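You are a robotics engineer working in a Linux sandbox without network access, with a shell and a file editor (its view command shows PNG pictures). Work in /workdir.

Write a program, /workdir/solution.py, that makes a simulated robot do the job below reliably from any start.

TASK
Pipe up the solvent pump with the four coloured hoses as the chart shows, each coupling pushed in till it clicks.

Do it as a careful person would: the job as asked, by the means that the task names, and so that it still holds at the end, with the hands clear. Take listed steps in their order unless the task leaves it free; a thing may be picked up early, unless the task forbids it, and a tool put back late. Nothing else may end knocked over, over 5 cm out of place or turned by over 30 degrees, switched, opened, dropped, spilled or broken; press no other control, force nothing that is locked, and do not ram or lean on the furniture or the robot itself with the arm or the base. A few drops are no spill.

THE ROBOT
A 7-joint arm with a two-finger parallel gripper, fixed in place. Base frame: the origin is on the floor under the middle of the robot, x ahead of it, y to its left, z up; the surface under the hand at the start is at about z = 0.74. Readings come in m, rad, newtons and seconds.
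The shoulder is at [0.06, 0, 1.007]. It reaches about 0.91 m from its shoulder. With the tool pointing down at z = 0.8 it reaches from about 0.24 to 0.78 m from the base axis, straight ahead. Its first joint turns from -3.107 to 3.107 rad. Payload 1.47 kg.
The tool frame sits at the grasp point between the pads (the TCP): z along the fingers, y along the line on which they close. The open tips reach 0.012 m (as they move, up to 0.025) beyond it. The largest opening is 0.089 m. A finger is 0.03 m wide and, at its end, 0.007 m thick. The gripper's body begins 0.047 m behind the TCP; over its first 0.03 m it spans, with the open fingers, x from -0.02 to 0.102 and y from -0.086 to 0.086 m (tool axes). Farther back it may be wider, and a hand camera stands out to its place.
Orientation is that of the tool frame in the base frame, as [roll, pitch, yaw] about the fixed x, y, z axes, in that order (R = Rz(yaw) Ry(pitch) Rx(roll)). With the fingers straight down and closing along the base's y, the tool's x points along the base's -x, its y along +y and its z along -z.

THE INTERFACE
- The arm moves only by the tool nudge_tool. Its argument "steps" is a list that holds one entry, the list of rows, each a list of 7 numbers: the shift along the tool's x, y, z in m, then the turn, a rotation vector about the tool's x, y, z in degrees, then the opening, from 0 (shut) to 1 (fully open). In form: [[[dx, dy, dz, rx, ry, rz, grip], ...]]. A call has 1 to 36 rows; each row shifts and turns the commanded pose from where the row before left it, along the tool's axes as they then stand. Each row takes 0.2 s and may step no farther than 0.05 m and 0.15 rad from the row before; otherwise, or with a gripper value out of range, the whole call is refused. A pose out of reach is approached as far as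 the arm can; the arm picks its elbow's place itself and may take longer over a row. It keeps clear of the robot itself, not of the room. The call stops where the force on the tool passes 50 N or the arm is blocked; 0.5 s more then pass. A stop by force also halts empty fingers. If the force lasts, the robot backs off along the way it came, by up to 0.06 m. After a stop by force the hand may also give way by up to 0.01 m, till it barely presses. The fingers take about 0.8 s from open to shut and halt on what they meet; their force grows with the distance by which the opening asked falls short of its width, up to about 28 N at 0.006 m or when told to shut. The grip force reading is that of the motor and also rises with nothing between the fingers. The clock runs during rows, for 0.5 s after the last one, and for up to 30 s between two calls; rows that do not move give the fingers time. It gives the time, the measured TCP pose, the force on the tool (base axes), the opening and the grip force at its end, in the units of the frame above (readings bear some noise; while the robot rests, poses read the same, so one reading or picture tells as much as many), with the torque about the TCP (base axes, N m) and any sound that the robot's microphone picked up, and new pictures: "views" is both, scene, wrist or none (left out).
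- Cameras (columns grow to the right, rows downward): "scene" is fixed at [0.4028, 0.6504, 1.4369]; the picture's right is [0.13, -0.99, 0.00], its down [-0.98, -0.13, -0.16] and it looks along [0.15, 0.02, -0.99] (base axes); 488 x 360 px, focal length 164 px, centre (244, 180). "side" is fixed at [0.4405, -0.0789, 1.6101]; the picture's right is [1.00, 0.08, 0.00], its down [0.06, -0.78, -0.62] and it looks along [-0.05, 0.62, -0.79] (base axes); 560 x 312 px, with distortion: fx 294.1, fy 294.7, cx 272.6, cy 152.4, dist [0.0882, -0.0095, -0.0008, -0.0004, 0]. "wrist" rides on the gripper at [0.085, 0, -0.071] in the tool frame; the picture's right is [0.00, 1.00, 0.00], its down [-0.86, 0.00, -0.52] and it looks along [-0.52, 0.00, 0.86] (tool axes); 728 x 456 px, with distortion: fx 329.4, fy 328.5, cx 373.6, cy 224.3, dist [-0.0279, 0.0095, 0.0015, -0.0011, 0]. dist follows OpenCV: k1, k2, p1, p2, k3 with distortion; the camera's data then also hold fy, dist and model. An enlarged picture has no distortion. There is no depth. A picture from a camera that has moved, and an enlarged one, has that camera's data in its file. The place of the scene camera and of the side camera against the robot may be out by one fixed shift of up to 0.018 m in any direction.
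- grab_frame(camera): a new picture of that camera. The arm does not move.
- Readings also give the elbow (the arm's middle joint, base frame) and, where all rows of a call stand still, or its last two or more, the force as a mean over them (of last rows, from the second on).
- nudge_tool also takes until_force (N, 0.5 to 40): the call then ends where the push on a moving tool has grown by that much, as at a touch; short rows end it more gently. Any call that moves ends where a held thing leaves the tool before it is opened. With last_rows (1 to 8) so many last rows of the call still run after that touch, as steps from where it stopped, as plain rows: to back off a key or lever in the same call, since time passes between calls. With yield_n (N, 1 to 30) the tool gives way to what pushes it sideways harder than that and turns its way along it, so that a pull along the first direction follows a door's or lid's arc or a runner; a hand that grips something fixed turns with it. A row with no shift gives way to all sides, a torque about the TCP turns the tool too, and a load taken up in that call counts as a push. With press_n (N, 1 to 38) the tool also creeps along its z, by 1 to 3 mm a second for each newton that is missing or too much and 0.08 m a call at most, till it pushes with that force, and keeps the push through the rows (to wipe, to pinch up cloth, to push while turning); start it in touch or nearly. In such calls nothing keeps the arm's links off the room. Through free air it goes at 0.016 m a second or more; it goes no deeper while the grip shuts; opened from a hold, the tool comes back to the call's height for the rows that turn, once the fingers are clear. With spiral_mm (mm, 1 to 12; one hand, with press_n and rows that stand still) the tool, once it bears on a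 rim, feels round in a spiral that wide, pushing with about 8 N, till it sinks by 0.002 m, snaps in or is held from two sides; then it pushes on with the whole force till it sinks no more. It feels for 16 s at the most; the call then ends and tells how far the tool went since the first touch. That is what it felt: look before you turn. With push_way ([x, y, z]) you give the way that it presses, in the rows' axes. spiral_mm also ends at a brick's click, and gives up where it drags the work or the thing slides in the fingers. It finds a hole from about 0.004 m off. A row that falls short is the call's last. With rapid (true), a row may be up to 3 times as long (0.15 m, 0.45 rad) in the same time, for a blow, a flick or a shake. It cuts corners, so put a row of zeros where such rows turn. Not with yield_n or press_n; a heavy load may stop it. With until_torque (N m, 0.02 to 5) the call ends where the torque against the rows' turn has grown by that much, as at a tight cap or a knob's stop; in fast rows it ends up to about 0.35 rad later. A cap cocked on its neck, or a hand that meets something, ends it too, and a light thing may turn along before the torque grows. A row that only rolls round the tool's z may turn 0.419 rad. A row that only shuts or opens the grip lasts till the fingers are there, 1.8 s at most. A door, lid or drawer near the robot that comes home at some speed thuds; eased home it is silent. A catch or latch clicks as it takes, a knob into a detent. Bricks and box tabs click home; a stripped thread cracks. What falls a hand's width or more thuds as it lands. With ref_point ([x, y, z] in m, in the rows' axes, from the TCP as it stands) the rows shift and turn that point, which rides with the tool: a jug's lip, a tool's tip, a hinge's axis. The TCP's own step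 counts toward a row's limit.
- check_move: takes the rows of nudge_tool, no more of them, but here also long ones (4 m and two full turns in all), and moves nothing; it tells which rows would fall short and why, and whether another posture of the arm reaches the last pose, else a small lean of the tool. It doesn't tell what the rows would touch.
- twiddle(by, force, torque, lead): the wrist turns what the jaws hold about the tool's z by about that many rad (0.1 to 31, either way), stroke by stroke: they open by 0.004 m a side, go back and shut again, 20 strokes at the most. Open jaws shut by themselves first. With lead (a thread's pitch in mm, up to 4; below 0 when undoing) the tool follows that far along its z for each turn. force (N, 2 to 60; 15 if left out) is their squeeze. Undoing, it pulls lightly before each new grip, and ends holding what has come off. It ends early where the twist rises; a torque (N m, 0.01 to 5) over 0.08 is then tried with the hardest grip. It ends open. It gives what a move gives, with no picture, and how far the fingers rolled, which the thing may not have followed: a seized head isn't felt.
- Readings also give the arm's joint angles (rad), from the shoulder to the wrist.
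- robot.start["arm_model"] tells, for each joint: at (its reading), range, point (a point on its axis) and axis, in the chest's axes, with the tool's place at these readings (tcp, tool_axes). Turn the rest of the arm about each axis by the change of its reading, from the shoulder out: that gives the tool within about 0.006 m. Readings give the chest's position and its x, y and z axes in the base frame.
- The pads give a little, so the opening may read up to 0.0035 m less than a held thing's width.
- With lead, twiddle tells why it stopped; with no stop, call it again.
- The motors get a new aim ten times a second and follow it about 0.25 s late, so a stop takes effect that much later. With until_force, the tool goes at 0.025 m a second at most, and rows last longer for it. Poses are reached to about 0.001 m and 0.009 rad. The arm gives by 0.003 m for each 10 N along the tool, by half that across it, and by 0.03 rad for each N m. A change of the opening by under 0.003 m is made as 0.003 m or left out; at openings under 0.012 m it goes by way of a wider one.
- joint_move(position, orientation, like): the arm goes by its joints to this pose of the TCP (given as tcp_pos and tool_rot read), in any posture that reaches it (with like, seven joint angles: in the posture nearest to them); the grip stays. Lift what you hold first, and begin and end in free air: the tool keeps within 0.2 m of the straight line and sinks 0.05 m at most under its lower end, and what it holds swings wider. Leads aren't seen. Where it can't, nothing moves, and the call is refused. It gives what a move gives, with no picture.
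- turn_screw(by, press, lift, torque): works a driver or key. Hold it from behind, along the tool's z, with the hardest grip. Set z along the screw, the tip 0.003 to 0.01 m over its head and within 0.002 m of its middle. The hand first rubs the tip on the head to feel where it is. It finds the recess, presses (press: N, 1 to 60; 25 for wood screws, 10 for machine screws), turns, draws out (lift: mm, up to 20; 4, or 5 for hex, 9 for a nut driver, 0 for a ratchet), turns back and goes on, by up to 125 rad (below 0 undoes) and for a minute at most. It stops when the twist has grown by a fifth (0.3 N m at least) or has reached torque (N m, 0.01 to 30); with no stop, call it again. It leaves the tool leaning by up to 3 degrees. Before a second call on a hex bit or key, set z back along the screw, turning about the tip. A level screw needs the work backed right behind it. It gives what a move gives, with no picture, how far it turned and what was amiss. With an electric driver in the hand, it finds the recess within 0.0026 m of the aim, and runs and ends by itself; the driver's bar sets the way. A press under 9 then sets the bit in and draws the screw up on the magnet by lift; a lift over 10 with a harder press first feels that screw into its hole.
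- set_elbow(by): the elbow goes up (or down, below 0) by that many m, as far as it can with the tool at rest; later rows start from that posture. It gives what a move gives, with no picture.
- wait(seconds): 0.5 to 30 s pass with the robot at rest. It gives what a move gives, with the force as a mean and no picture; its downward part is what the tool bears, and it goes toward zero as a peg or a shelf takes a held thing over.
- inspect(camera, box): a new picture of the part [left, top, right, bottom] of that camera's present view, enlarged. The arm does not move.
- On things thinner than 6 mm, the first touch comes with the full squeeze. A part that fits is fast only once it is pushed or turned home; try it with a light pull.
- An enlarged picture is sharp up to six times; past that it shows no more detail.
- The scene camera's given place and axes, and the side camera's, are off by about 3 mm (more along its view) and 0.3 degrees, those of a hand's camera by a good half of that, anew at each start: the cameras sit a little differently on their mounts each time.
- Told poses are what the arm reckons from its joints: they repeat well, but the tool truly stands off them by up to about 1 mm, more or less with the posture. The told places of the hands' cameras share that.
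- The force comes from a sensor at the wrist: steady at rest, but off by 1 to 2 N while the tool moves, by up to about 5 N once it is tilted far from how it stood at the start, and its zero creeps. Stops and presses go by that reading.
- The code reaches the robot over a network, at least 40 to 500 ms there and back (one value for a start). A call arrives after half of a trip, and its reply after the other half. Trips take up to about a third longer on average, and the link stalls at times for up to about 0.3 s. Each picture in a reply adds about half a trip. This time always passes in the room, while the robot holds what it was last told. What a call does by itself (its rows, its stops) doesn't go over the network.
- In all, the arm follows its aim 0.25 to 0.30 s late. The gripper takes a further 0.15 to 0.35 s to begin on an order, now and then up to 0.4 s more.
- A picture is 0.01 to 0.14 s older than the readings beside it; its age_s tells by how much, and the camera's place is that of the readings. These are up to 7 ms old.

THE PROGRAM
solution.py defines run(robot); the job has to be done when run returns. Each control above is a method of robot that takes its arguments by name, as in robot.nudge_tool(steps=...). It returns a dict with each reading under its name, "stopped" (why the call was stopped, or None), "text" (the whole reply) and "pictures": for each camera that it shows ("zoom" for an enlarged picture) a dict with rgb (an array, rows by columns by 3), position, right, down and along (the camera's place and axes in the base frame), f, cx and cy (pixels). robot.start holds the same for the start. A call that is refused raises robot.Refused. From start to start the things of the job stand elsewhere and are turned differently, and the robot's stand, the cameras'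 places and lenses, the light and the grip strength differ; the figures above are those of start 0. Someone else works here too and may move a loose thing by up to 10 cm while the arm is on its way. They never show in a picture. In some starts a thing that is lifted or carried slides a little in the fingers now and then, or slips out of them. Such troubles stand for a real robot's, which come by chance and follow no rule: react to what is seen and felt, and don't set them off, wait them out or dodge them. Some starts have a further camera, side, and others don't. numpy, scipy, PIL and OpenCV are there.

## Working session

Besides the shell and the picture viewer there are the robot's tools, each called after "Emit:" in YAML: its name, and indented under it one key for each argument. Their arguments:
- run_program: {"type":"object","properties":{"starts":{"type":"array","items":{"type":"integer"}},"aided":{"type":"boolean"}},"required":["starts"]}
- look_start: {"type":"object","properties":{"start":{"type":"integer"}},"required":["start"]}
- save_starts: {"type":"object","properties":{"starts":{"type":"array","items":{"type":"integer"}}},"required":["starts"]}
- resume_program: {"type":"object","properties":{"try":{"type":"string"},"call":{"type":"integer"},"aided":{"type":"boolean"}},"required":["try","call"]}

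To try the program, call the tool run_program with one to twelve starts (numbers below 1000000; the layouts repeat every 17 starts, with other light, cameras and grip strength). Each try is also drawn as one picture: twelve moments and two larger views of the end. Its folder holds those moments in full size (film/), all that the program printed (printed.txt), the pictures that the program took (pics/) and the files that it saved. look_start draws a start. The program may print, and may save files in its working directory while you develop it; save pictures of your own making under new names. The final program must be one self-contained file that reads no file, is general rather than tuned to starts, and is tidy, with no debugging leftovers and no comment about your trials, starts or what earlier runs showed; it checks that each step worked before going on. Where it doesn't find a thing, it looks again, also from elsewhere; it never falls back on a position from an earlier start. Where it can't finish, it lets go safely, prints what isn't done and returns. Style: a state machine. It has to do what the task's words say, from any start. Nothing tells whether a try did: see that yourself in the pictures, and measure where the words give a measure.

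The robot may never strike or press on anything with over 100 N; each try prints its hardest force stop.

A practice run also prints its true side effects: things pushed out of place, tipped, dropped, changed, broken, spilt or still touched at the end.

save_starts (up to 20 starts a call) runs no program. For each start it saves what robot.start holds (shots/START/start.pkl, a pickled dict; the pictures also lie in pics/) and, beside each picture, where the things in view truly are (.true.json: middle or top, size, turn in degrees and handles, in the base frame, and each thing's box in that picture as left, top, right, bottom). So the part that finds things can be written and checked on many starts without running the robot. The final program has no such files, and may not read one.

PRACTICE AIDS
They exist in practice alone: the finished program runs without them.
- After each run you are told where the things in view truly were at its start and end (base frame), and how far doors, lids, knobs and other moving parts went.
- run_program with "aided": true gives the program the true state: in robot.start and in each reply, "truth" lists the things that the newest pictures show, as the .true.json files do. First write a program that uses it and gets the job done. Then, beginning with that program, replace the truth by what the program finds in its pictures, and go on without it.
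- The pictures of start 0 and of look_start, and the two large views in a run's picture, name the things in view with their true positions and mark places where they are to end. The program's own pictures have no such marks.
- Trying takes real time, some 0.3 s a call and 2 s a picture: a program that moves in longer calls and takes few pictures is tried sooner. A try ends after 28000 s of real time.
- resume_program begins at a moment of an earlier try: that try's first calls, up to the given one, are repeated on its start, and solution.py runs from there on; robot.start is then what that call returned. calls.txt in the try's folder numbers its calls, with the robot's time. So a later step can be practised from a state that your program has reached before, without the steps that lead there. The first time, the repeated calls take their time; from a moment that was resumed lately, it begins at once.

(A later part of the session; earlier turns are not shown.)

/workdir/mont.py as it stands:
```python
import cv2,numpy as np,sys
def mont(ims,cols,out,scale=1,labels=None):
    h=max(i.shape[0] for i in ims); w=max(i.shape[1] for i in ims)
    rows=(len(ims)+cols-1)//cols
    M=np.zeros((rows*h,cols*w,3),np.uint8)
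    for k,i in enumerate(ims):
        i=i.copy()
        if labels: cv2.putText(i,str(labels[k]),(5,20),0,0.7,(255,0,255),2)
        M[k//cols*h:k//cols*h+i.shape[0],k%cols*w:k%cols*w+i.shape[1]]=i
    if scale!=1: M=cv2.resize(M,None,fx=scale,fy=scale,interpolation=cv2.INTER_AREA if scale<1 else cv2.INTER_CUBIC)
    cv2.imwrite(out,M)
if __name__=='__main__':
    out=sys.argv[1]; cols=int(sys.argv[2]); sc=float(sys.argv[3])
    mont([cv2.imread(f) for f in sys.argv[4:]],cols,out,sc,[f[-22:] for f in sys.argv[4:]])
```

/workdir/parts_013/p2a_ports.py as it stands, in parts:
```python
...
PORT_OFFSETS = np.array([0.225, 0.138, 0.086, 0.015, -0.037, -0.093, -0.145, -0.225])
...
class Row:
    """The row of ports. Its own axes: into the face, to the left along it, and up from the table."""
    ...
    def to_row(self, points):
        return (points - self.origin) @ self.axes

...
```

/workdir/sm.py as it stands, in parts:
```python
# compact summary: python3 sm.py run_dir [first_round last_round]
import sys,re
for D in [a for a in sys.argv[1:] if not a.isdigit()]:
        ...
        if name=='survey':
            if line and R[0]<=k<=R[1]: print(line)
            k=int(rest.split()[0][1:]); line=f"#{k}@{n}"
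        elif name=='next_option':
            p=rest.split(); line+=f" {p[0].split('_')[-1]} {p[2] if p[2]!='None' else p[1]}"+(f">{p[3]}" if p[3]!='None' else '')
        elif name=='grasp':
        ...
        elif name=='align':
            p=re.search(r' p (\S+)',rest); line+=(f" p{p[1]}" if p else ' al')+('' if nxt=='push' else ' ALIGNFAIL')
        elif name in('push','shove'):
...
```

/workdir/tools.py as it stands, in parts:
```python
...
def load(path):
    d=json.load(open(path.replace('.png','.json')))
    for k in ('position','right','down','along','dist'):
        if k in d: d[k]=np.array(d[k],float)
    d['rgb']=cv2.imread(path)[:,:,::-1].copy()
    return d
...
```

Emit:
run_program:
  starts: [1,2,3,4,8,9,10,11,13,15]

```text
start 1: the program ran to its end; ended at 1190 s after 497 calls; force stops 0; side effects: none; picture: runs/016_start1/film.png
truly, at the start (base frame, m): green hose middle [0.278, 0.372, 0.743]; green coupling middle [0.336, 0.459, 0.747], turned -64.0 degrees; green coupling middle [0.382, 0.366, 0.747], turned -64.0 degrees; red hose middle [0.356, 0.202, 0.749]; red coupling middle [0.462, 0.22, 0.748], turned -111.0 degrees; red coupling middle [0.416, 0.11, 0.748], turned -119.0 degrees; blue hose middle [0.35, 0.184, 0.743]; blue coupling middle [0.413, 0.26, 0.747], turned -74.0 degrees; blue coupling middle [0.458, 0.162, 0.747], turned -76.0 degrees; yellow hose middle [0.333, -0.004, 0.743]; yellow coupling middle [0.432, 0.028, 0.747], turned -102.0 degrees; yellow coupling middle [0.41, -0.074, 0.747], turned -102.0 degrees
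truly, at the end (base frame, m): green hose middle [0.406, 0.241, 0.756]; green coupling middle [0.488, 0.328, 0.77], turned -90.0 degrees; green coupling middle [0.488, 0.153, 0.77], turned -91.0 degrees; red hose middle [0.398, 0.004, 0.755]; red coupling middle [0.488, 0.045, 0.77], turned -90.0 degrees; red coupling middle [0.488, -0.035, 0.77], turned -90.0 degrees; blue hose middle [0.412, 0.31, 0.762]; blue coupling middle [0.488, 0.415, 0.77], turned -90.0 degrees; blue coupling middle [0.488, 0.205, 0.77], turned -91.0 degrees; yellow hose middle [0.407, 0.188, 0.758]; yellow coupling middle [0.488, 0.276, 0.77], turned -89.0 degrees; yellow coupling middle [0.488, 0.098, 0.77], turned -92.0 degrees
All four hoses are connected.

start 2: the program ran to its end; ended at 1453 s after 634 calls; force stops 0; side effects: none; picture: runs/016_start2/film.png
truly, at the start (base frame, m): green hose middle [0.48, 0.303, 0.743]; green coupling middle [0.585, 0.299, 0.747], turned -122.0 degrees; green coupling middle [0.53, 0.211, 0.747], turned -122.0 degrees; red hose middle [0.422, 0.121, 0.743]; red coupling middle [0.527, 0.126, 0.747], turned -119.0 degrees; red coupling middle [0.472, 0.023, 0.747], turned -125.0 degrees; blue hose middle [0.423, 0.02, 0.745]; blue coupling middle [0.506, 0.085, 0.748], turned -81.0 degrees; blue coupling middle [0.521, -0.02, 0.747], turned -82.0 degrees; yellow hose middle [0.405, -0.175, 0.743]; yellow coupling middle [0.46, -0.085, 0.747], turned -61.0 degrees; yellow coupling middle [0.51, -0.177, 0.747], turned -61.0 degrees
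truly, at the end (base frame, m): green hose middle [0.455, 0.042, 0.76]; green coupling middle [0.538, 0.128, 0.77], turned -90.0 degrees; green coupling middle [0.538, -0.047, 0.77], turned -90.0 degrees; red hose middle [0.448, -0.194, 0.757]; red coupling middle [0.538, -0.155, 0.77], turned -90.0 degrees; red coupling middle [0.538, -0.235, 0.77], turned -90.0 degrees; blue hose middle [0.462, 0.11, 0.757]; blue coupling middle [0.538, 0.215, 0.77], turned -89.0 degrees; blue coupling middle [0.538, 0.005, 0.77], turned -91.0 degrees; yellow hose middle [0.456, -0.012, 0.757]; yellow coupling middle [0.538, 0.076, 0.77], turned -89.0 degrees; yellow coupling middle [0.538, -0.102, 0.77], turned -92.0 degrees
All four hoses are connected.

start 3: the program ran to its end; ended at 1252 s after 563 calls; force stops 0; side effects: none; picture: runs/016_start3/film.png
truly, at the start (base frame, m): green hose middle [0.477, 0.494, 0.743]; green coupling middle [0.581, 0.484, 0.747], turned -125.0 degrees; green coupling middle [0.521, 0.4, 0.747], turned -125.0 degrees; red hose middle [0.399, 0.17, 0.743]; red coupling middle [0.489, 0.224, 0.747], turned -89.0 degrees; red coupling middle [0.492, 0.12, 0.747], turned -88.0 degrees; blue hose middle [0.415, 0.055, 0.743]; blue coupling middle [0.517, 0.078, 0.747], turned -107.0 degrees; blue coupling middle [0.487, -0.021, 0.747], turned -107.0 degrees; yellow hose middle [0.407, -0.024, 0.745]; yellow coupling middle [0.495, 0.032, 0.747], turned -88.0 degrees; yellow coupling middle [0.501, -0.072, 0.747], turned -88.0 degrees
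truly, at the end (base frame, m): green hose middle [0.455, 0.241, 0.76]; green coupling middle [0.538, 0.328, 0.769], turned -90.0 degrees; green coupling middle [0.538, 0.153, 0.77], turned -90.0 degrees; red hose middle [0.449, 0.008, 0.757]; red coupling middle [0.538, 0.045, 0.77], turned -90.0 degrees; red coupling middle [0.538, -0.035, 0.77], turned -90.0 degrees; blue hose middle [0.462, 0.31, 0.759]; blue coupling middle [0.538, 0.415, 0.77], turned -89.0 degrees; blue coupling middle [0.538, 0.205, 0.77], turned -91.0 degrees; yellow hose middle [0.456, 0.187, 0.755]; yellow coupling middle [0.538, 0.276, 0.77], turned -89.0 degrees; yellow coupling middle [0.538, 0.097, 0.77], turned -91.0 degrees
All four hoses are connected.

start 4: the program ran to its end; ended at 1094 s after 525 calls; force stops 0; side effects: none; picture: runs/016_start4/film.png
truly, at the start (base frame, m): green hose middle [0.461, 0.203, 0.743]; green coupling middle [0.511, 0.294, 0.747], turned -59.0 degrees; green coupling middle [0.565, 0.205, 0.747], turned -59.0 degrees; red hose middle [0.432, -0.074, 0.743]; red coupling middle [0.494, 0.01, 0.747], turned -67.0 degrees; red coupling middle [0.536, -0.086, 0.747], turned -67.0 degrees; blue hose middle [0.513, 0.005, 0.743]; blue coupling middle [0.593, 0.088, 0.747], turned -100.0 degrees; blue coupling middle [0.575, -0.014, 0.747], turned -100.0 degrees; yellow hose middle [0.52, -0.177, 0.743]; yellow coupling middle [0.623, -0.158, 0.747], turned -110.0 degrees; yellow coupling middle [0.588, -0.256, 0.747], turned -110.0 degrees
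truly, at the end (base frame, m): green hose middle [0.556, 0.04, 0.758]; green coupling middle [0.638, 0.128, 0.77], turned -89.0 degrees; green coupling middle [0.638, -0.047, 0.77], turned -91.0 degrees; red hose middle [0.548, -0.195, 0.756]; red coupling middle [0.638, -0.155, 0.77], turned -91.0 degrees; red coupling middle [0.638, -0.235, 0.77], turned -90.0 degrees; blue hose middle [0.573, 0.094, 0.759]; blue coupling middle [0.638, 0.214, 0.77], turned -88.0 degrees; blue coupling middle [0.638, 0.006, 0.77], turned -92.0 degrees; yellow hose middle [0.555, -0.014, 0.76]; yellow coupling middle [0.638, 0.076, 0.77], turned -90.0 degrees; yellow coupling middle [0.638, -0.103, 0.77], turned -90.0 degrees
All four hoses are connected.

start 8: the program ran to its end; ended at 960 s after 445 calls; force stops 0; side effects: none; picture: runs/016_start8/film.png
truly, at the start (base frame, m): green hose middle [0.373, 0.331, 0.743]; green coupling middle [0.469, 0.373, 0.747], turned -96.0 degrees; green coupling middle [0.457, 0.269, 0.747], turned -96.0 degrees; red hose middle [0.451, 0.082, 0.743]; red coupling middle [0.537, 0.143, 0.747], turned -84.0 degrees; red coupling middle [0.545, 0.039, 0.747], turned -85.0 degrees; blue hose middle [0.439, 0.129, 0.745]; blue coupling middle [0.528, 0.175, 0.747], turned -92.0 degrees; blue coupling middle [0.532, 0.091, 0.747], turned -82.0 degrees; yellow hose middle [0.417, -0.152, 0.743]; yellow coupling middle [0.504, -0.093, 0.747], turned -86.0 degrees; yellow coupling middle [0.512, -0.197, 0.747], turned -86.0 degrees
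truly, at the end (base frame, m): green hose middle [0.505, 0.142, 0.759]; green coupling middle [0.588, 0.228, 0.77], turned -90.0 degrees; green coupling middle [0.588, 0.053, 0.77], turned -91.0 degrees; red hose middle [0.498, -0.095, 0.758]; red coupling middle [0.588, -0.055, 0.77], turned -90.0 degrees; red coupling middle [0.588, -0.135, 0.77], turned -90.0 degrees; blue hose middle [0.513, 0.209, 0.754]; blue coupling middle [0.588, 0.314, 0.77], turned -88.0 degrees; blue coupling middle [0.588, 0.105, 0.77], turned -91.0 degrees; yellow hose middle [0.506, 0.088, 0.756]; yellow coupling middle [0.588, 0.176, 0.77], turned -90.0 degrees; yellow coupling middle [0.588, -0.003, 0.77], turned -91.0 degrees
All four hoses are connected.

start 9: the program ran to its end; ended at 1329 s after 639 calls; force stops 0; side effects: none; picture: runs/016_start9/film.png
truly, at the start (base frame, m): green hose middle [0.372, 0.08, 0.745]; green coupling middle [0.418, 0.174, 0.748], turned -55.0 degrees; green coupling middle [0.476, 0.088, 0.747], turned -56.0 degrees; red hose middle [0.319, 0.074, 0.743]; red coupling middle [0.414, 0.117, 0.747], turned -97.0 degrees; red coupling middle [0.404, 0.014, 0.747], turned -95.0 degrees; blue hose middle [0.356, -0.072, 0.743]; blue coupling middle [0.454, -0.035, 0.747], turned -99.0 degrees; blue coupling middle [0.438, -0.137, 0.747], turned -98.0 degrees; yellow hose middle [0.568, -0.178, 0.805]; yellow coupling middle [0.597, -0.144, 0.75], turned -95.0 degrees; yellow coupling middle [0.578, -0.256, 0.748], turned -94.0 degrees; spares carton middle [0.725, -0.41, 0.975], turned -93.0 degrees; stock jar middle [0.725, -0.41, 1.242], turned -99.0 degrees; spares carton middle [0.725, -0.482, 0.975],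 turned -90.0 degrees
truly, at the end (base frame, m): green hose middle [0.406, 0.041, 0.759]; green coupling middle [0.488, 0.128, 0.77], turned -89.0 degrees; green coupling middle [0.488, -0.047, 0.77], turned -91.0 degrees; red hose middle [0.398, -0.196, 0.756]; red coupling middle [0.488, -0.155, 0.77], turned -90.0 degrees; red coupling middle [0.488, -0.235, 0.77], turned -90.0 degrees; blue hose middle [0.409, 0.11, 0.761]; blue coupling middle [0.488, 0.214, 0.77], turned -87.0 degrees; blue coupling middle [0.488, 0.006, 0.77], turned -93.0 degrees; yellow hose middle [0.591, -0.198, 0.805]; yellow coupling middle [0.591, -0.141, 0.748], turned -83.0 degrees; yellow coupling middle [0.631, -0.289, 0.748], turned -102.0 degrees; spares carton middle [0.725, -0.41, 0.975], turned -93.0 degrees; spares carton middle [0.725, -0.482, 0.975], turned -90.0 degrees; stock jar middle [0.725, -0.41, 1.242], turned -99.0 degrees
Not connected: DRAIN, B IN

start 10: the program ran to its end; ended at 1673 s after 678 calls; force stops 0; side effects: none; picture: runs/016_start10/film.png
truly, at the start (base frame, m): green hose middle [0.587, 0.277, 0.743]; green coupling middle [0.657, 0.35, 0.747], turned -88.0 degrees; green coupling middle [0.689, 0.218, 0.747], turned -92.0 degrees; red hose middle [0.425, 0.082, 0.745]; red coupling middle [0.466, 0.169, 0.747], turned -57.0 degrees; red coupling middle [0.52, 0.113, 0.748], turned -43.0 degrees; blue hose middle [0.454, 0.091, 0.743]; blue coupling middle [0.546, 0.138, 0.747], turned -95.0 degrees; blue coupling middle [0.542, 0.026, 0.747], turned -98.0 degrees; yellow hose middle [0.47, -0.035, 0.743]; yellow coupling middle [0.577, -0.028, 0.747], turned -113.0 degrees; yellow coupling middle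 [0.527, -0.12, 0.747], turned -114.0 degrees
truly, at the end (base frame, m): green hose middle [0.508, 0.088, 0.758]; green coupling middle [0.587, 0.178, 0.77], turned -90.0 degrees; green coupling middle [0.588, 0.003, 0.77], turned -90.0 degrees; red hose middle [0.498, -0.145, 0.756]; red coupling middle [0.588, -0.105, 0.77], turned -90.0 degrees; red coupling middle [0.588, -0.185, 0.77], turned -90.0 degrees; blue hose middle [0.512, 0.16, 0.757]; blue coupling middle [0.588, 0.265, 0.77], turned -90.0 degrees; blue coupling middle [0.588, 0.055, 0.77], turned -90.0 degrees; yellow hose middle [0.505, 0.037, 0.76]; yellow coupling middle [0.588, 0.126, 0.77], turned -89.0 degrees; yellow coupling middle [0.588, -0.053, 0.77], turned -91.0 degrees
All four hoses are connected.

start 11: the program ran to its end; ended at 998 s after 478 calls; force stops 0; side effects: none; picture: runs/016_start11/film.png
truly, at the start (base frame, m): green hose middle [0.245, 0.181, 0.742]; green coupling middle [0.255, 0.289, 0.748], turned -34.0 degrees; green coupling middle [0.339, 0.222, 0.747], turned -34.0 degrees; red hose middle [0.272, 0.313, 0.743]; red coupling middle [0.318, 0.407, 0.747], turned -56.0 degrees; red coupling middle [0.376, 0.321, 0.747], turned -56.0 degrees; blue hose middle [0.524, 0.057, 0.743]; blue coupling middle [0.564, 0.154, 0.747], turned -52.0 degrees; blue coupling middle [0.628, 0.071, 0.747], turned -52.0 degrees; yellow hose middle [0.564, -0.005, 0.745]; yellow coupling middle [0.597, 0.093, 0.747], turned -49.0 degrees; yellow coupling middle [0.667, 0.016, 0.747], turned -49.0 degrees
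truly, at the end (base frame, m): green hose middle [0.398, 0.246, 0.76]; green coupling middle [0.396, 0.365, 0.77], turned -45.0 degrees; green coupling middle [0.52, 0.241, 0.77], turned -45.0 degrees; red hose middle [0.563, 0.072, 0.754]; red coupling middle [0.597, 0.165, 0.77], turned -45.0 degrees; red coupling middle [0.653, 0.108, 0.77], turned -45.0 degrees; blue hose middle [0.353, 0.3, 0.758]; blue coupling middle [0.335, 0.426, 0.77], turned -43.0 degrees; blue coupling middle [0.483, 0.278, 0.77], turned -47.0 degrees; yellow hose middle [0.438, 0.207, 0.755]; yellow coupling middle [0.433, 0.328, 0.77], turned -44.0 degrees; yellow coupling middle [0.56, 0.202, 0.77], turned -46.0 degrees
All four hoses are connected.

start 13: the program ran to its end; ended at 1070 s after 508 calls; force stops 0; side effects: none; picture: runs/016_start13/film.png
truly, at the start (base frame, m): green hose middle [0.419, 0.326, 0.743]; green coupling middle [0.522, 0.348, 0.747], turned -108.0 degrees; green coupling middle [0.49, 0.249, 0.747], turned -108.0 degrees; red hose middle [0.461, 0.081, 0.743]; red coupling middle [0.524, 0.165, 0.747], turned -67.0 degrees; red coupling middle [0.565, 0.069, 0.747], turned -67.0 degrees; blue hose middle [0.421, -0.145, 0.748]; blue coupling middle [0.497, -0.076, 0.748], turned -79.0 degrees; blue coupling middle [0.522, -0.179, 0.748], turned -81.0 degrees; yellow hose middle [0.419, -0.134, 0.743]; yellow coupling middle [0.528, -0.139, 0.747], turned -120.0 degrees; yellow coupling middle [0.462, -0.227, 0.747], turned -122.0 degrees
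truly, at the end (base frame, m): green hose middle [0.505, 0.091, 0.757]; green coupling middle [0.588, 0.178, 0.77], turned -89.0 degrees; green coupling middle [0.588, 0.003, 0.77], turned -91.0 degrees; red hose middle [0.498, -0.146, 0.755]; red coupling middle [0.588, -0.105, 0.77], turned -90.0 degrees; red coupling middle [0.588, -0.185, 0.77], turned -90.0 degrees; blue hose middle [0.511, 0.16, 0.762]; blue coupling middle [0.588, 0.265, 0.77], turned -89.0 degrees; blue coupling middle [0.588, 0.055, 0.77], turned -91.0 degrees; yellow hose middle [0.506, 0.037, 0.758]; yellow coupling middle [0.588, 0.126, 0.77], turned -90.0 degrees; yellow coupling middle [0.588, -0.053, 0.769], turned -90.0 degrees
All four hoses are connected.

start 15: the program ran to its end; ended at 1249 s after 566 calls; force stops 0; side effects: none; picture: runs/016_start15/film.png
truly, at the start (base frame, m): green hose middle [0.626, 0.367, 0.743]; green coupling middle [0.717, 0.418, 0.747], turned -90.0 degrees; red hose middle [0.517, 0.302, 0.743]; red coupling middle [0.602, 0.363, 0.748], turned -85.0 degrees; red coupling middle [0.613, 0.258, 0.747], turned -85.0 degrees; blue hose middle [0.511, 0.065, 0.743]; blue coupling middle [0.58, 0.14, 0.747], turned -71.0 degrees; blue coupling middle [0.614, 0.049, 0.747], turned -71.0 degrees; yellow hose middle [0.522, -0.045, 0.743]; yellow coupling middle [0.625, -0.016, 0.747], turned -104.0 degrees; yellow coupling middle [0.595, -0.118, 0.747], turned -103.0 degrees
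truly, at the end (base frame, m): green hose middle [0.557, 0.184, 0.758]; green coupling middle [0.638, 0.277, 0.77], turned -88.0 degrees; green coupling middle [0.638, 0.103, 0.77], turned -91.0 degrees; red hose middle [0.548, -0.045, 0.756]; red coupling middle [0.638, -0.005, 0.77], turned -90.0 degrees; red coupling middle [0.638, -0.085, 0.77], turned -90.0 degrees; blue hose middle [0.562, 0.26, 0.757]; blue coupling middle [0.638, 0.365, 0.77], turned -89.0 degrees; blue coupling middle [0.638, 0.155, 0.77], turned -91.0 degrees; yellow hose middle [0.556, 0.137, 0.756]; yellow coupling middle [0.638, 0.226, 0.77], turned -89.0 degrees; yellow coupling middle [0.638, 0.047, 0.77], turned -91.0 degrees
All four hoses are connected.
```

```bash
cd /workdir && cp -r parts parts_016 && sed -i 's/line+=f" {p\[0\].split(._.)\[-1\]} {p\[2\] if p\[2\]!=.None. else p\[1\]}"/line+=f" {p[0].split(chr(95))[-1]} {p[2][:1]+p[2][p[2].find(chr(91)):]+p[3][:-1]+chr(93)+p[4][p[4].find(chr(93))+1:] if p[2]!=chr(78)+chr(111)+chr(110)+chr(101) else p[1]}"/' sm.py && python3 - <<'P'
s=open('/workdir/sm.py').read()
i=s.index("            p=rest.split(); line+="); j=s.index("\n",i)
s=s[:i]+"""            p=rest.replace(', ',',').split(); line+=f" {p[0].split('_')[-1]} {p[2] if p[2]!='None' else p[1]}"+(f">{p[3]}" if p[3]!='None' else '')"""+s[j:]
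s=s.replace("""line+=(f" p{p[1]}" if p else ' al')""","""line+=(f" p{p[1]}" if p else '')""")
s=s.replace("if line and R[0]<=k<=R[1]: print(line)","if line and R[0]<=k<=R[1] and not (Q and re.fullmatch(r'\\S+ grasp \\S+ z\\S+( p\\S+)? OK\\d+N',line)): print(line)").replace("import sys,re","import sys,re,os\nQ=os.environ.get('Q')")
open('/workdir/sm.py','w').write(s)
P
Q=1 python3 sm.py runs/016_start{1,2,3,4,8,9,10,11,13,15}
```

```text
== runs/016_start1
#6@256 pull yellow[-80,11,10]h24p-8 o4.0 z27.8 [-140,-15,29]>[-160,-90]
#7@282 pull yellow[-78,-38,14]h1p-0 o4.0 z26.0 [-187,-75,25]>[-170,-20]
#8@310 pull yellow[-68,-42,9]h-18p-3 o4.0 z25.8 [-152,-22,25]>[-170,-70]
#9@336 pull yellow[-75,-53,8]h-25p-3 o4.0 z25.6 [-176,-85,26]>[-140,-130]
#13@494
== runs/016_start2
#3@138 grasp yellow[-90,-76,8]h29p1>2 z26.3 no27Nd6.2
#4@188 shove yellow[-17,86,30]h-1p6>2 no28Nd7.9
#5@217 shove yellow[-17,86,30]h-2p3>2 OK23N
#7@286 fetch green o4.3 z25.9 [-123,320,25]>[-185,-90]
#8@330 grasp green[-94,-202,7]h-42p-5>4 z26.9 ALIGNFAIL
#11@484 fetch red o4.3 z26.4 [-178,136,25]>[-225,-190]
#14@633
== runs/016_start3
#5@204 fetch green o4.8 z26.4 [-117,332,25]>[-225,-190]
#8@338 fetch red o4.5 z26.8 [-203,-27,25]>[-225,-190]
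#10@423 pull red[-75,-92,8]h23p3 o4.5 z26.8 [-127,-114,25]>[-130,-140]
#11@446 pull red[-72,-104,7]h20p1 o4.5 z26.7 [-138,-128,25]>[-140,-160]
#12@480 pull red[-76,-95,9]h24p1 o4.5 z26.7 [-152,-130,25]>[-170,-150]
#14@563
== runs/016_start4
#4@187 pull green[-105,-50,7]h-42p-9 o4.0 z26.0 [-144,-15,27]>[-170,-10]
#7@332 pull yellow[-97,78,8]h40p-12 o4.0 z36.3 [-179,-17,37]>[-140,-10]
#11@525
== runs/016_start8
#9@445
== runs/016_start9
#1@31
#3@96 grasp blue[-158,115,12]h-19p-22>3 z32.5 FAIL sh [0.97 0.89] open 0.0171
#5@173 grasp red[-84,128,8]h-11p-2>6 z26.4 !189:4N carry->let_go
#7@248 shove green[-14,-37,30]h2p-0>4 no30Nd14.0
#9@320 fetch yellow o3.9 z129.7 [74,-158,131]>[-225,-140]
#10@355 fetch red o19.9 z111.6 [-231,95,25]>[-225,-140] MISS
#11@372 fetch yellow fetch red o19.9 z101.2 [-229,80,25]>[-225,-140] MISS
#12@397 fetch yellow fetch red o19.9 z105.9 [-229,110,25]>[-225,-140] MISS
#13@422 fetch yellow fetch red o19.9 z118.3 [-223,120,25]>[-225,-140] MISS
#14@461 fetch yellow fetch red o4.5 z26.1 [-223,68,25]>[-225,-140]
#17@594 fetch yellow survey yellow
#18@612 fetch yellow survey yellow
#19@630 fetch yellow finish yellow
== runs/016_start10
#1@31 fetch green o4.6 z25.5 [-61,241,25]>[-205,-160]
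#3@122 pull red[-90,-120,9]h26p-0 o4.2 z25.8 [-162,-157,25]>[-140,-110]
#4@160 pull red[-78,-89,8]h30p-0 o4.2 z25.5 [-120,-113,25]>[-100,-130]
#10@480 fetch yellow o4.6 z26.2 [-174,-63,25]>[-225,-140]
#12@586 pull yellow[-78,-62,8]h-30p-0 o4.6 z26.1 [-138,-28,25]>[-160,-40]
#14@678
== runs/016_start11
#4@167 pull blue[-83,153,9]h31p-1 o4.0 z26.1 [-158,109,26]>[-150,160]
#7@293 pull red[-69,-111,7]h21p1 o4.4 z26.1 [-120,-130,25]>[-140,-150]
#9@356 grasp green[-61,155,9]h-29p1>1 z44.7 FAIL sh [0.86 0.94] open 0.032
#12@476
== runs/016_start13
#5@236 fetch blue grasp yellow[-136,-270,7]h-32p2>5 z26.2 OK14N !274:4N
#7@346 fetch blue o4.3 z25.8 [-223,-225,25]>[-185,90]
#10@507
== runs/016_start15
#3@120 fetch green o4.6 z24.7 [-55,263,25]>[-185,-100]
#6@241 grasp green[-107,-3,9]h42p-6>1 z32.0 no26Nd4.1
#7@286 shove green[-16,139,29]h-0p6>1 OK18N
#8@314 pull green[-69,-7,9]h-28p-8 o3.8 z29.2 [-152,43,30]>[-180,80]
#9@339 pull green o4.6 z25.1 [-146,80,25]>[-170,90]
#10@367 pull green[-104,172,10]h77p-10 o4.6 z34.3 [-79,145,35]>[-80,170] !377:3N
#11@394 pull green[-108,173,10]h82p-9 o3.8 z29.2 [-113,118,30]>[-100,140]
#15@566
```

```bash
cd /workdir && python3 - <<'P'
from mont import *
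import glob
L=[('9',k) for k in (2,3,4,5,6,7,8,9,10,11,14,15)]+[('15',k) for k in (5,6,8,9,10,11,12,13)]+[('1',k) for k in (6,7,8,9,10)]+[('3',k) for k in (10,11,12,13)]+[('2',8)]
mont([cv2.imread(f'runs/016_start{s}/scene{k:02d}.png')[55:290,40:540] for s,k in L],5,'v/a.png',0.7,[f'{s}:{k}' for s,k in L])
P
sed -n '/#5 /,/#8 /p' runs/016_start9/log.txt | cut -c1-330; sed -n '/#9 /,/#11 /p' runs/016_start9/log.txt | cut -c1-330
```

```text
[173 t342 r459] survey: #5 red[-96, 24, 8]h-6p1 red[-84, 128, 8]h-11p-2 green[-24, 99, 7]h36p-1 green[-81, 187, 8]h36p-4 | in [0, 3] gaps [np.float64(0.8), np.float64(0.6)] shows [1.0, 1.0]
[173 t342 r459] choose: r6gr:-2.0 rfe:1.0 yfe:1.0 gfe:1.0
[173 t342 r459] next_option: grasp red red[-84, 128, 8]h-11p-2 6
[186 t368 r481] grasp:  sh [0.81 0.81] open 0.0148 z 26.4 held (array([-6.7, -0. , 18.9]), -0.0) -> carry
      call 189 nudge_tool stopped: stopped in row 3: the force on the tool changed by as much a [2.4, -0.1, -3.0]
[190 t378 r511] carry: open 0.0148 F [-0.1 -0.1 -0.5] -> let_go
[203 t404 r544] survey: #6 red[-95, 25, 7]h-16p1 red[-87, 129, 8]h-12p-1 green[-46, 106, 7]h20p1 green[-93, 199, 8]h21p4 | in [0, 3] gaps [np.float64(1.6), np.float64(1.4)] shows [1.0, 1.0]
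[203 t404 r544] choose: g4gr:-1.0 yfe:1.0 gfe:1.0 r6gr:1.3 rfe:4.5
[203 t404 r544] next_option: grasp green green[-46, 106, 7]h20p1 4
[211 t424 r563] grasp:  sh [0.89 1.  ] open 0.0148 z 26.1 held (array([-7.3, -0. , 18.6]), 0.0) -> carry
[224 t466 r656] align:  sh [0.73, 0.59, 0.73, 0.59, 0.77] held [-7.3 -0.  18.1] -> push
[235 t484 r680] push: snap 2.2/2(0,-2) 4.0/4(0,-2) 5.2/7(-1,-1) 6.3/6(0,1) 7.5/10(-1,-0) 7.9/13(-1,0) 8.7/16(-1,-0) 12.6/12(-1,3) 11.0/-8(3,3) 11.0/-2(2,1) off [-0.4  0.4] -> let_go
[248 t511 r712] survey: #7 red[-95, 25, 8]h-15p2 red[-86, 128, 8]h-14p1 green[-14, -37, 30]h2p-0 green[-42, 57, 10]h5p-17 | in [0, 3] gaps [np.float64(1.3), np.float64(1.5)] shows [1.0, 1.0]
[248 t511 r713] choose: g4sh:-9.5 r6gr:-1.6 g1gr:-1.1 yfe:1.0 rfe:1.5 gfe:1.5
[248 t511 r713] next_option: shove green green[-14, -37, 30]h2p-0 4
[267 t548 r749] shove:  3.5/-0(-0,0) 5.7/0(-0,-0) 8.1/-0(-0,0) 10.2/-0(-0,0) 12.2/0(0,0) 12.5/5(-0,-0) 12.8/8(-1,-0) 13.8/11(-1,0) 13.9/15(-2,-0) 14.0/20(-3,-0) 13.9/25(-2,-1) 14.0/30(-3,-1) 9.7/-0(-0,-0) off [0.3 1.4] -> let_go
[280 t574 r780] survey: #8 red[-96, 25, 8]h-14p2 red[-86, 128, 8]h-14p1 green[-42, 57, 10]h5p-17 | in [0, 3, 4] gaps [np.float64(1.7), np.float64(1.7), np.float64(1.0)] shows [1.0, 1.0, 1.0]
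[320 t648 r872] survey: #9 red[-95, 25, 8]h-14p1 | in [0, 1, 3, 4] gaps [np.float64(1.3), np.float64(1.0), np.float64(1.8), np.float64(1.0)] shows [1.0, 1.0, 1.0, 1.0]
[320 t648 r873] choose: yfe:1.0 rfe:1.5
[320 t648 r873] next_option: prepare_fetch yellow None None
[320 t648 r873] prepare_fetch: 
[328 t664 r889] look_behind: 
[337 t685 r905] take_hose: open 0.0039 z 129.7 path [[74, -158, 131], [74, -158, 151], [74, -158, 330], [-90, -140, 330], [-90, -140, 200], [-140, -140, 170], [-200, -140, 110], [-220, -140, 60], [-225, -140, 29]] -> move_hose
      call 338 nudge_tool stopped: stopped in row 2: the force on the tool changed by as much a [0.0, -0.6, 0.1]
[339 t687 r910] move_hose: 
[355 t724 r959] survey: #10 red[-95, 25, 7]h-14p2 | in [0, 1, 3, 4] gaps [np.float64(1.1), np.float64(0.6), np.float64(1.0), np.float64(0.7)] shows [1.0, 1.0, 1.0, 1.0]
[355 t724 r959] choose: rfe:1.5 yfe:1.5
[355 t724 r959] next_option: prepare_fetch red None None
[355 t724 r959] prepare_fetch: 
[360 t747 r977] take_hose: open 0.0199 z 111.6 path [[-231, 95, 25], [-281, 92, 75], [-281, 92, 330], [-90, -140, 330], [-90, -140, 200], [-140, -140, 170], [-200, -140, 110], [-220, -140, 60], [-225, -140, 29]] -> withdraw
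[372 t767 r1003] survey: #11 red[-95, 25, 8]h-14p1 | in [0, 1, 3, 4] gaps [np.float64(1.6), np.float64(1.1), np.float64(1.6), np.float64(1.1)] shows [1.0, 1.0, 1.0, 1.0]
```

View /workdir/v/a.png

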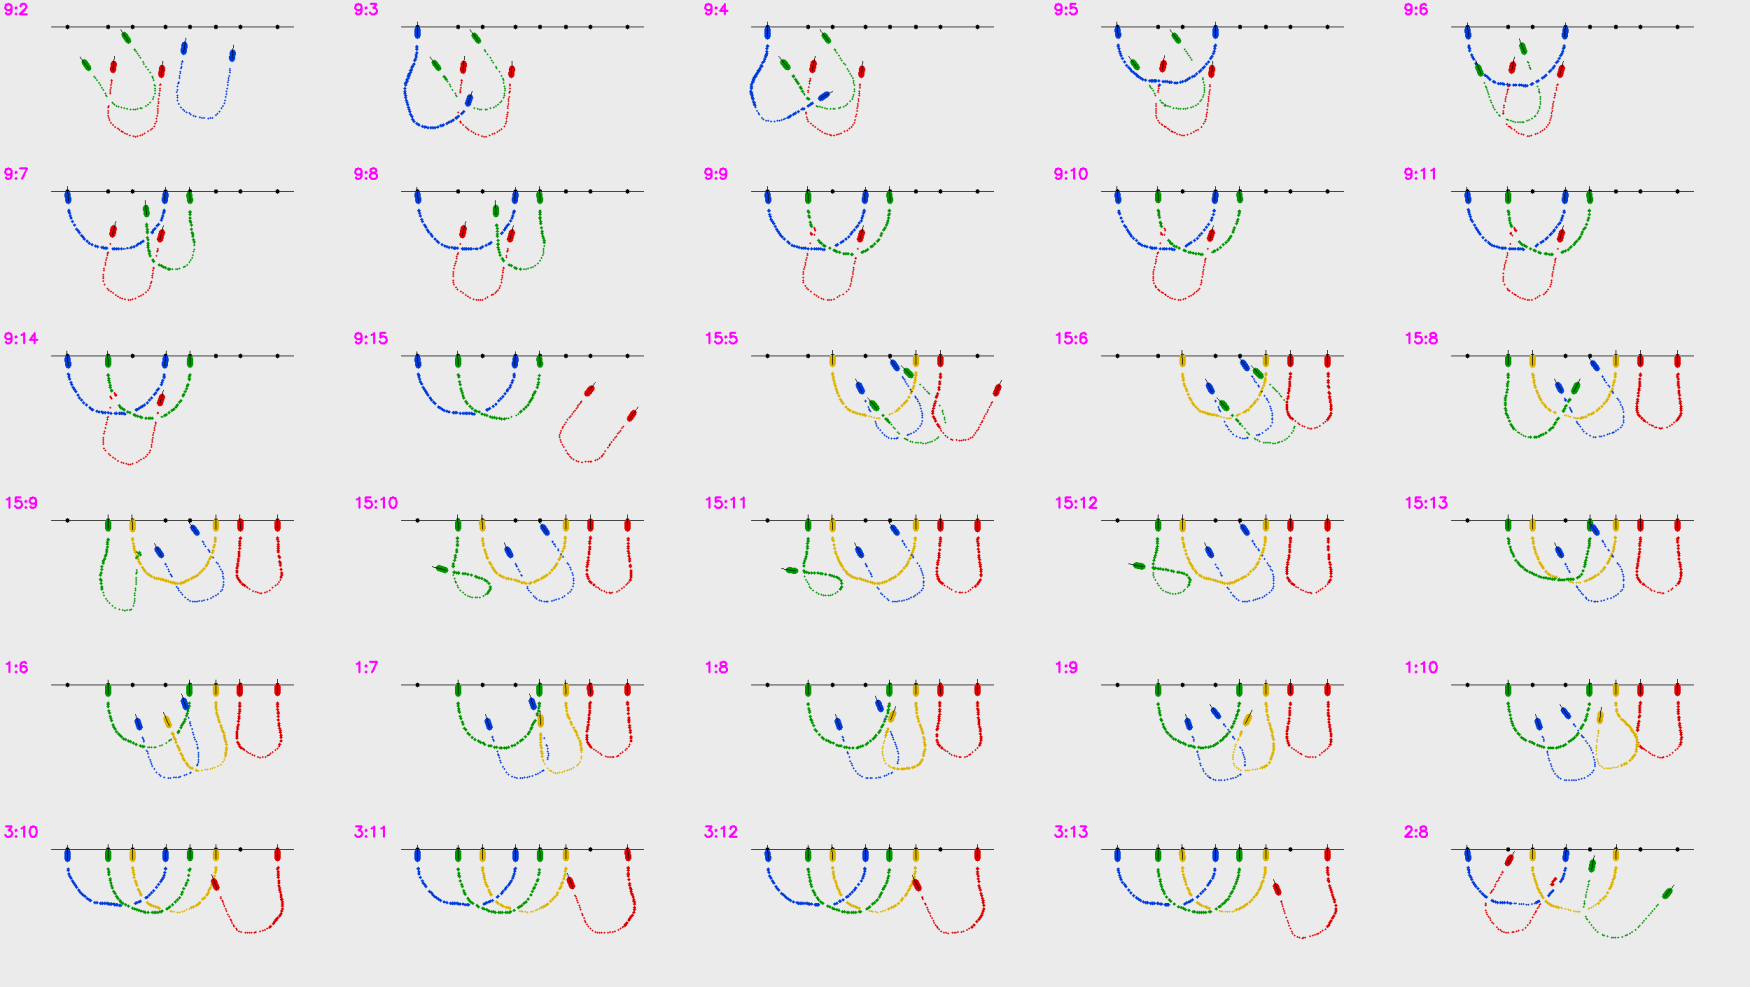

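View /workdir/runs/016_start9/film.png

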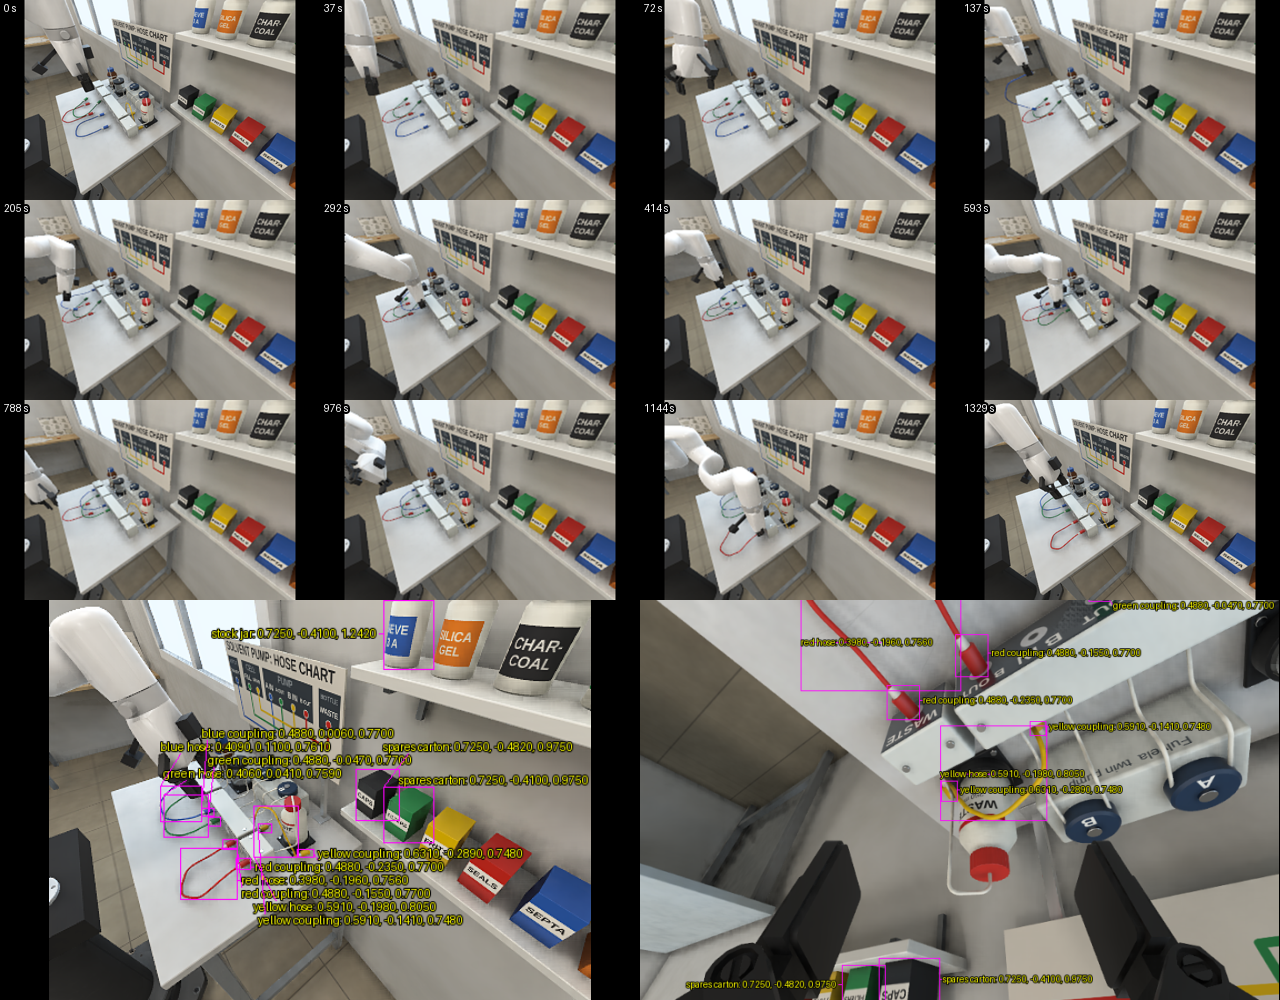

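```bash
cd /workdir && cat > t8.py <<'P'
import re,glob,sys,pickle
from lib import *
def moves(D):
    M={}
    for l in open(D+'/moves.txt'):
        m=re.match(r'(\d+) (\w+) (\S+) (\[.*?\]) (\[.*?\]) (\[.*?\]) (\S+) (\[.*?\])(.*)',l); M[int(m[1])]=(m[2],float(m[3]),np.array(eval(m[4])),eval(m[5]),np.array(eval(m[6])),float(m[7]),eval(m[8]),m[9])
    return M
if __name__=='__main__':
  pulls=[];R=[]
  for D in sorted(glob.glob(f'runs/{sys.argv[1]}_start*')):
    M=moves(D); row=Row(*pickle.load(open(D+'/scene01.pkl','rb'))[0]); L=open(D+'/log.txt').read().split('\n'); pend=None
    for l in L:
        m=re.match(r'\[(\d+) .*?\] (\w+): (.*)',l)
        if not m: continue
        n=int(m[1])
        if m[2]=='next_option' and m[3].startswith('grasp'): col=m[3].split()[1]; port=int(m[3].split()[-1])
        if m[2]=='grasp': n0=n
        if m[2]=='align':
            P=[row.to_row(M[k][2]) for k in range(n0,n) if k in M]
            q=[p for p in P if abs(p[2]-.12)<.004]
            pend=(col,port,q[-1]) if q and max(p[2] for p in P)>.3 else None
        if m[2]=='push' and 'snap' in m[3]: pulls.append([(float(a),int(b)) for a,b in re.findall(r'(-?[\d.]+)/(-?\d+)',m[3])][-3:])
        if m[2]=='survey' and pend:
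            c=re.findall(pend[0]+r'\[(.*?)\]h(-?\d+)',m[3]); col,port,h=pend; pend=None
            side=-1 if port in(0,1,2,6) else 1
            if len(c)==1:
                p=eval(c[0][0]); R.append([h[0]*1000,side*(h[1]-PORT_OFFSETS[port])*1000,p[0],side*(p[1]-PORT_OFFSETS[port]*1000),side*int(c[0][1])])
                print(D[-7:],col[0],port,'hand',np.round(R[-1][:2]),'plan',np.round([R[-1][0]/1.42,R[-1][1]+135]),'got',np.round(R[-1][2:]))
  print(sorted(p[1][1] for p in pulls)); print(sorted(round(p[0][0]-p[1][0],1) for p in pulls)); print(sorted(p[0][1] for p in pulls))
P
python3 t8.py 016; grep -h "push: \|shove: " runs/016_start2/log.txt | sed -n 3,5p | cut -c1-330; grep -h -A12 "#6 " runs/016_start15/log.txt | grep "align\|push\|grasp:\|shove:" | cut -c1-330;  grep -h -B2 "align.*put_down" runs/016_start2/log.txt | cut -c1-200; sed -n '/^35[6-9] \|^360 /p' runs/016_start9/moves.txt | cut -c1-200
```

```text
_start1 g 4 hand [-121.   25.] plan [-85. 160.] got [-112.  136.   34.]
_start1 r 7 hand [-191.   -4.] plan [-134.  131.] got [-153.  147.   59.]
_start1 y 5 hand [-93. -15.] plan [-66. 120.] got [-80. 104.  24.]
_start1 b 3 hand [-148.   25.] plan [-104.  160.] got [-114.  148.   45.]
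start10 r 7 hand [-94. -16.] plan [-66. 119.] got [-90. 105.  26.]
start10 b 0 hand [-148.   25.] plan [-104.  160.] got [-130.  145.   52.]
start10 g 1 hand [-178.  -14.] plan [-126.  121.] got [-140.  130.   27.]
start10 y 2 hand [-93.  35.] plan [-66. 170.] got [-78. 148.  30.]
start11 y 5 hand [-107.  -14.] plan [-75. 121.] got [-79. 126.  28.]
start11 b 3 hand [-92.  26.] plan [-65. 161.] got [-83. 138.  31.]
start11 r 7 hand [-109.  -45.] plan [-77.  90.] got [-69. 114.  21.]
start11 g 1 hand [-107.   26.] plan [-75. 161.] got [-96. 147.  39.]
start13 g 4 hand [-106.  -25.] plan [-75. 110.] got [-68. 122.  23.]
start13 r 7 hand [-178.   26.] plan [-125.  161.] got [-149.  157.   59.]
start13 y 5 hand [-106.   -6.] plan [-75. 129.] got [-92. 115.  31.]
start13 b 3 hand [-178.   15.] plan [-125.  150.] got [-156.  147.   63.]
start15 y 5 hand [-107.    5.] plan [-76. 140.] got [-78. 128.  26.]
start15 r 6 hand [-106.  -14.] plan [-74. 121.] got [-74. 122.  24.]
start15 b 0 hand [-191.  -15.] plan [-134.  120.] got [-149.  149.   62.]
_start2 b 0 hand [-164.  -24.] plan [-116.  111.] got [-164.  103.   63.]
_start2 g 4 hand [-120.   34.] plan [-85. 169.] got [-101.  152.   38.]
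_start2 r 6 hand [-107.  -26.] plan [-75. 109.] got [-74. 127.  21.]
_start3 y 2 hand [-108.  -34.] plan [-76. 101.] got [-60. 123.  19.]
_start3 b 3 hand [-107.  -15.] plan [-75. 120.] got [-81. 126.  27.]
_start3 g 4 hand [-91.  34.] plan [-64. 169.] got [-92. 153.  39.]
_start3 r 7 hand [-106.  -45.] plan [-75.  90.] got [-75. 133.  23.]
_start4 b 3 hand [-106.    5.] plan [-75. 140.] got [-75. 121.  20.]
_start4 g 1 hand [-93.  36.] plan [-65. 171.] got [-105.  188.   42.]
_start4 y 5 hand [-93.  37.] plan [-65. 172.] got [-97. 171.  40.]
_start4 r 6 hand [-108.  -16.] plan [-76. 119.] got [-76. 121.  25.]
_start8 b 3 hand [-106.  -15.] plan [-74. 120.] got [-78. 124.  28.]
_start8 r 7 hand [-106.  -14.] plan [-75. 121.] got [-69. 124.  23.]
_start8 y 2 hand [-105.  -15.] plan [-74. 120.] got [-73. 121.  23.]
_start8 g 1 hand [-92.  35.] plan [-65. 170.] got [-103.  146.   41.]
_start9 b 0 hand [-162.    4.] plan [-114.  139.] got [-158.  110.   19.]
_start9 r 7 hand [-149.   15.] plan [-105.  150.] got [-121.  142.   48.]
[-9, -8, -8, -8, -8, -8, -8, -8, -8, -8, -7, -7, -7, -7, -7, -7, -7, -7, -7, -7, -7, -7, -7, -7, -7, -7, -6, -6, -6, -6, -6, -6, -6, -6, -6, -6, -6, -5, -5, -5, -5, -5, -5, -5, -4, -4, -4, -4, -4, -4, -4, -4, -4, -4, -4, -4, -4, -3, -3, -3, -3, -3, -3, -3, -3, -2, -2, -2, -2, -2, -2, -2, -1, 0, 0, 1]
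[0.0, 0.0, 0.0, 0.0, 0.0, 0.0, 0.1, 0.1, 0.1, 0.1, 0.1, 0.1, 0.1, 0.1, 0.1, 0.1, 0.1, 0.1, 0.1, 0.1, 0.1, 0.1, 0.1, 0.1, 0.1, 0.1, 0.1, 0.1, 0.1, 0.1, 0.1, 0.1, 0.1, 0.1, 0.1, 0.2, 0.2, 0.2, 0.2, 0.2, 0.2, 0.2, 0.2, 0.2, 0.2, 0.2, 0.2, 0.2, 0.2, 0.2, 0.2, 0.2, 0.2, 0.2, 0.2, 0.2, 0.2, 0.2, 0.2, 0.2, 0.2, 0.2, 0.3, 0.3, 0.3, 0.3, 0.3, 0.4, 0.4, 0.4, 0.4, 0.5, 0.7, 0.7, 0.9, 1.6]
[8, 8, 8, 8, 8, 8, 9, 9, 9, 9, 9, 9, 9, 9, 9, 9, 9, 9, 9, 9, 9, 9, 9, 9, 10, 10, 10, 10, 10, 10, 10, 10, 10, 10, 10, 10, 10, 10, 10, 10, 10, 10, 11, 11, 11, 11, 11, 11, 11, 11, 11, 11, 11, 11, 11, 11, 11, 11, 11, 11, 11, 11, 11, 12, 12, 12, 12, 12, 12, 12, 12, 12, 13, 13, 14, 15]
[175 t384 r529] push:  2.5/3(-1,-1) 2.4/3(0,4) 2.2/3(0,4) 3.1/7(-1,-1) 3.6/6(0,2) 4.7/9(-1,1) 4.8/14(-1,2) 5.2/18(-0,0) 5.7/24(-1,-2) 6.2/27(-0,-1) 6.2/0(2,1) off [-2.4  1.6] -> let_go
[204 t446 r602] shove:  -3.0/0(0,-1) -3.1/0(-0,-0) -3.8/0(-0,-0) 1.7/0(-0,-0) 4.1/0(-0,-0) 5.7/2(0,-1) 5.8/6(-1,-0) 6.1/12(0,-2) 6.0/15(-0,-1) 6.5/20(-1,-2) 7.4/23(-1,-2) 7.9/28(-1,-2) 5.2/0(0,-0) off [-1.1 -5.2] -> let_go
[233 t511 r677] shove: snap -3.1/0(-0,-0) -3.1/0(-0,-0) -4.3/0(-0,-0) 2.0/0(-0,0) 4.1/0(-0,-0) 5.6/0(-0,-0) 6.0/5(-1,-0) 6.4/9(0,-1) 6.4/14(-0,-1) 6.9/19(-1,-1) 7.0/23(-1,-1) 11.3/23(-1,-1) 7.7/0(-0,0) off [-1.3 -3.1] -> let_go
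[249 t556 r774] grasp:  sh [1. 1.] open 0.0147 z 32.0 held (array([-7. ,  0. , 22.7]), -0.0) -> carry
[262 t598 r854] align:  sh [0.91, 0.91, 0.23, 0.91, 0.18] held [-5.6  0.1 23.3] -> push
[273 t614 r876] push:  0.2/3(1,-1) 1.0/5(0,-0) 1.5/6(1,2) 2.0/7(1,3) 2.3/11(2,1) 2.5/16(3,0) 2.8/19(3,-0) 3.6/23(4,0) 4.0/26(4,-1) 4.1/6(1,-2) off [0.5 1.7] -> let_go
[301 t670 r940] shove: snap -5.5/-0(0,-0) -5.1/0(-0,0) -5.0/0(-0,0) -3.4/0(-0,-0) 0.0/0(-0,0) 1.9/1(-0,-0) 2.8/4(0,-1) 3.0/8(1,-1) 3.0/12(1,-1) 3.2/16(2,-1) 4.2/18(2,-1) 8.7/17(1,-1) 8.6/1(-1,0) off [  0.1 -32.6] -> let_go
[330 t748 r991] next_option: grasp green green[-94, -202, 7]h-42p-5 4
[338 t770 r1009] grasp:  sh [0.75 0.75] open 0.0148 z 26.9 held (array([-6.4,  0. , 18.5]), 0.0) -> carry
[351 t818 r1113] align:  sh [0.45, 0.41, 0.36, 0.27, 0.41] held [-6.   0.2 17.3] -> put_down
356 nudge_tool 734.3 [0.268, 0.0837, 0.8642] [3.14, 0.002, -1.588] [-0.1, -0.2, -0.2] 0.0199 [2.112, 2.012, -2.075, 2.843, 1.216, 2.14, 0.867]  
357 nudge_tool 735.2 [0.2683, 0.0835, 0.8611] [3.14, 0.002, -1.59] [-0.5, 0.1, -0.3] 0.0199 [2.121, 2.018, -2.061, 2.85, 1.229, 2.14, 0.873]  
358 nudge_tool 736.5 [0.2681, 0.0841, 0.8534] [3.14, 0.002, -1.588] [0.3, -0.3, -0.2] 0.0199 [2.135, 2.054, -2.026, 2.862, 1.269, 2.161, 0.881]  
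359 nudge_tool 744.5 [0.2681, 0.0841, 0.852] [3.14, 0.002, -1.588] [0.1, -0.3, -0.1] 0.0199 [2.138, 2.056, -2.021, 2.864, 1.274, 2.161, 0.885]  
360 nudge_tool 747.4 [0.2681, 0.0842, 0.8509] [3.14, 0.002, -1.59] [-0.1, -0.4, 0.0] 0.0199 [2.142, 2.058, -2.016, 2.868, 1.279, 2.161, 0.887]  
```

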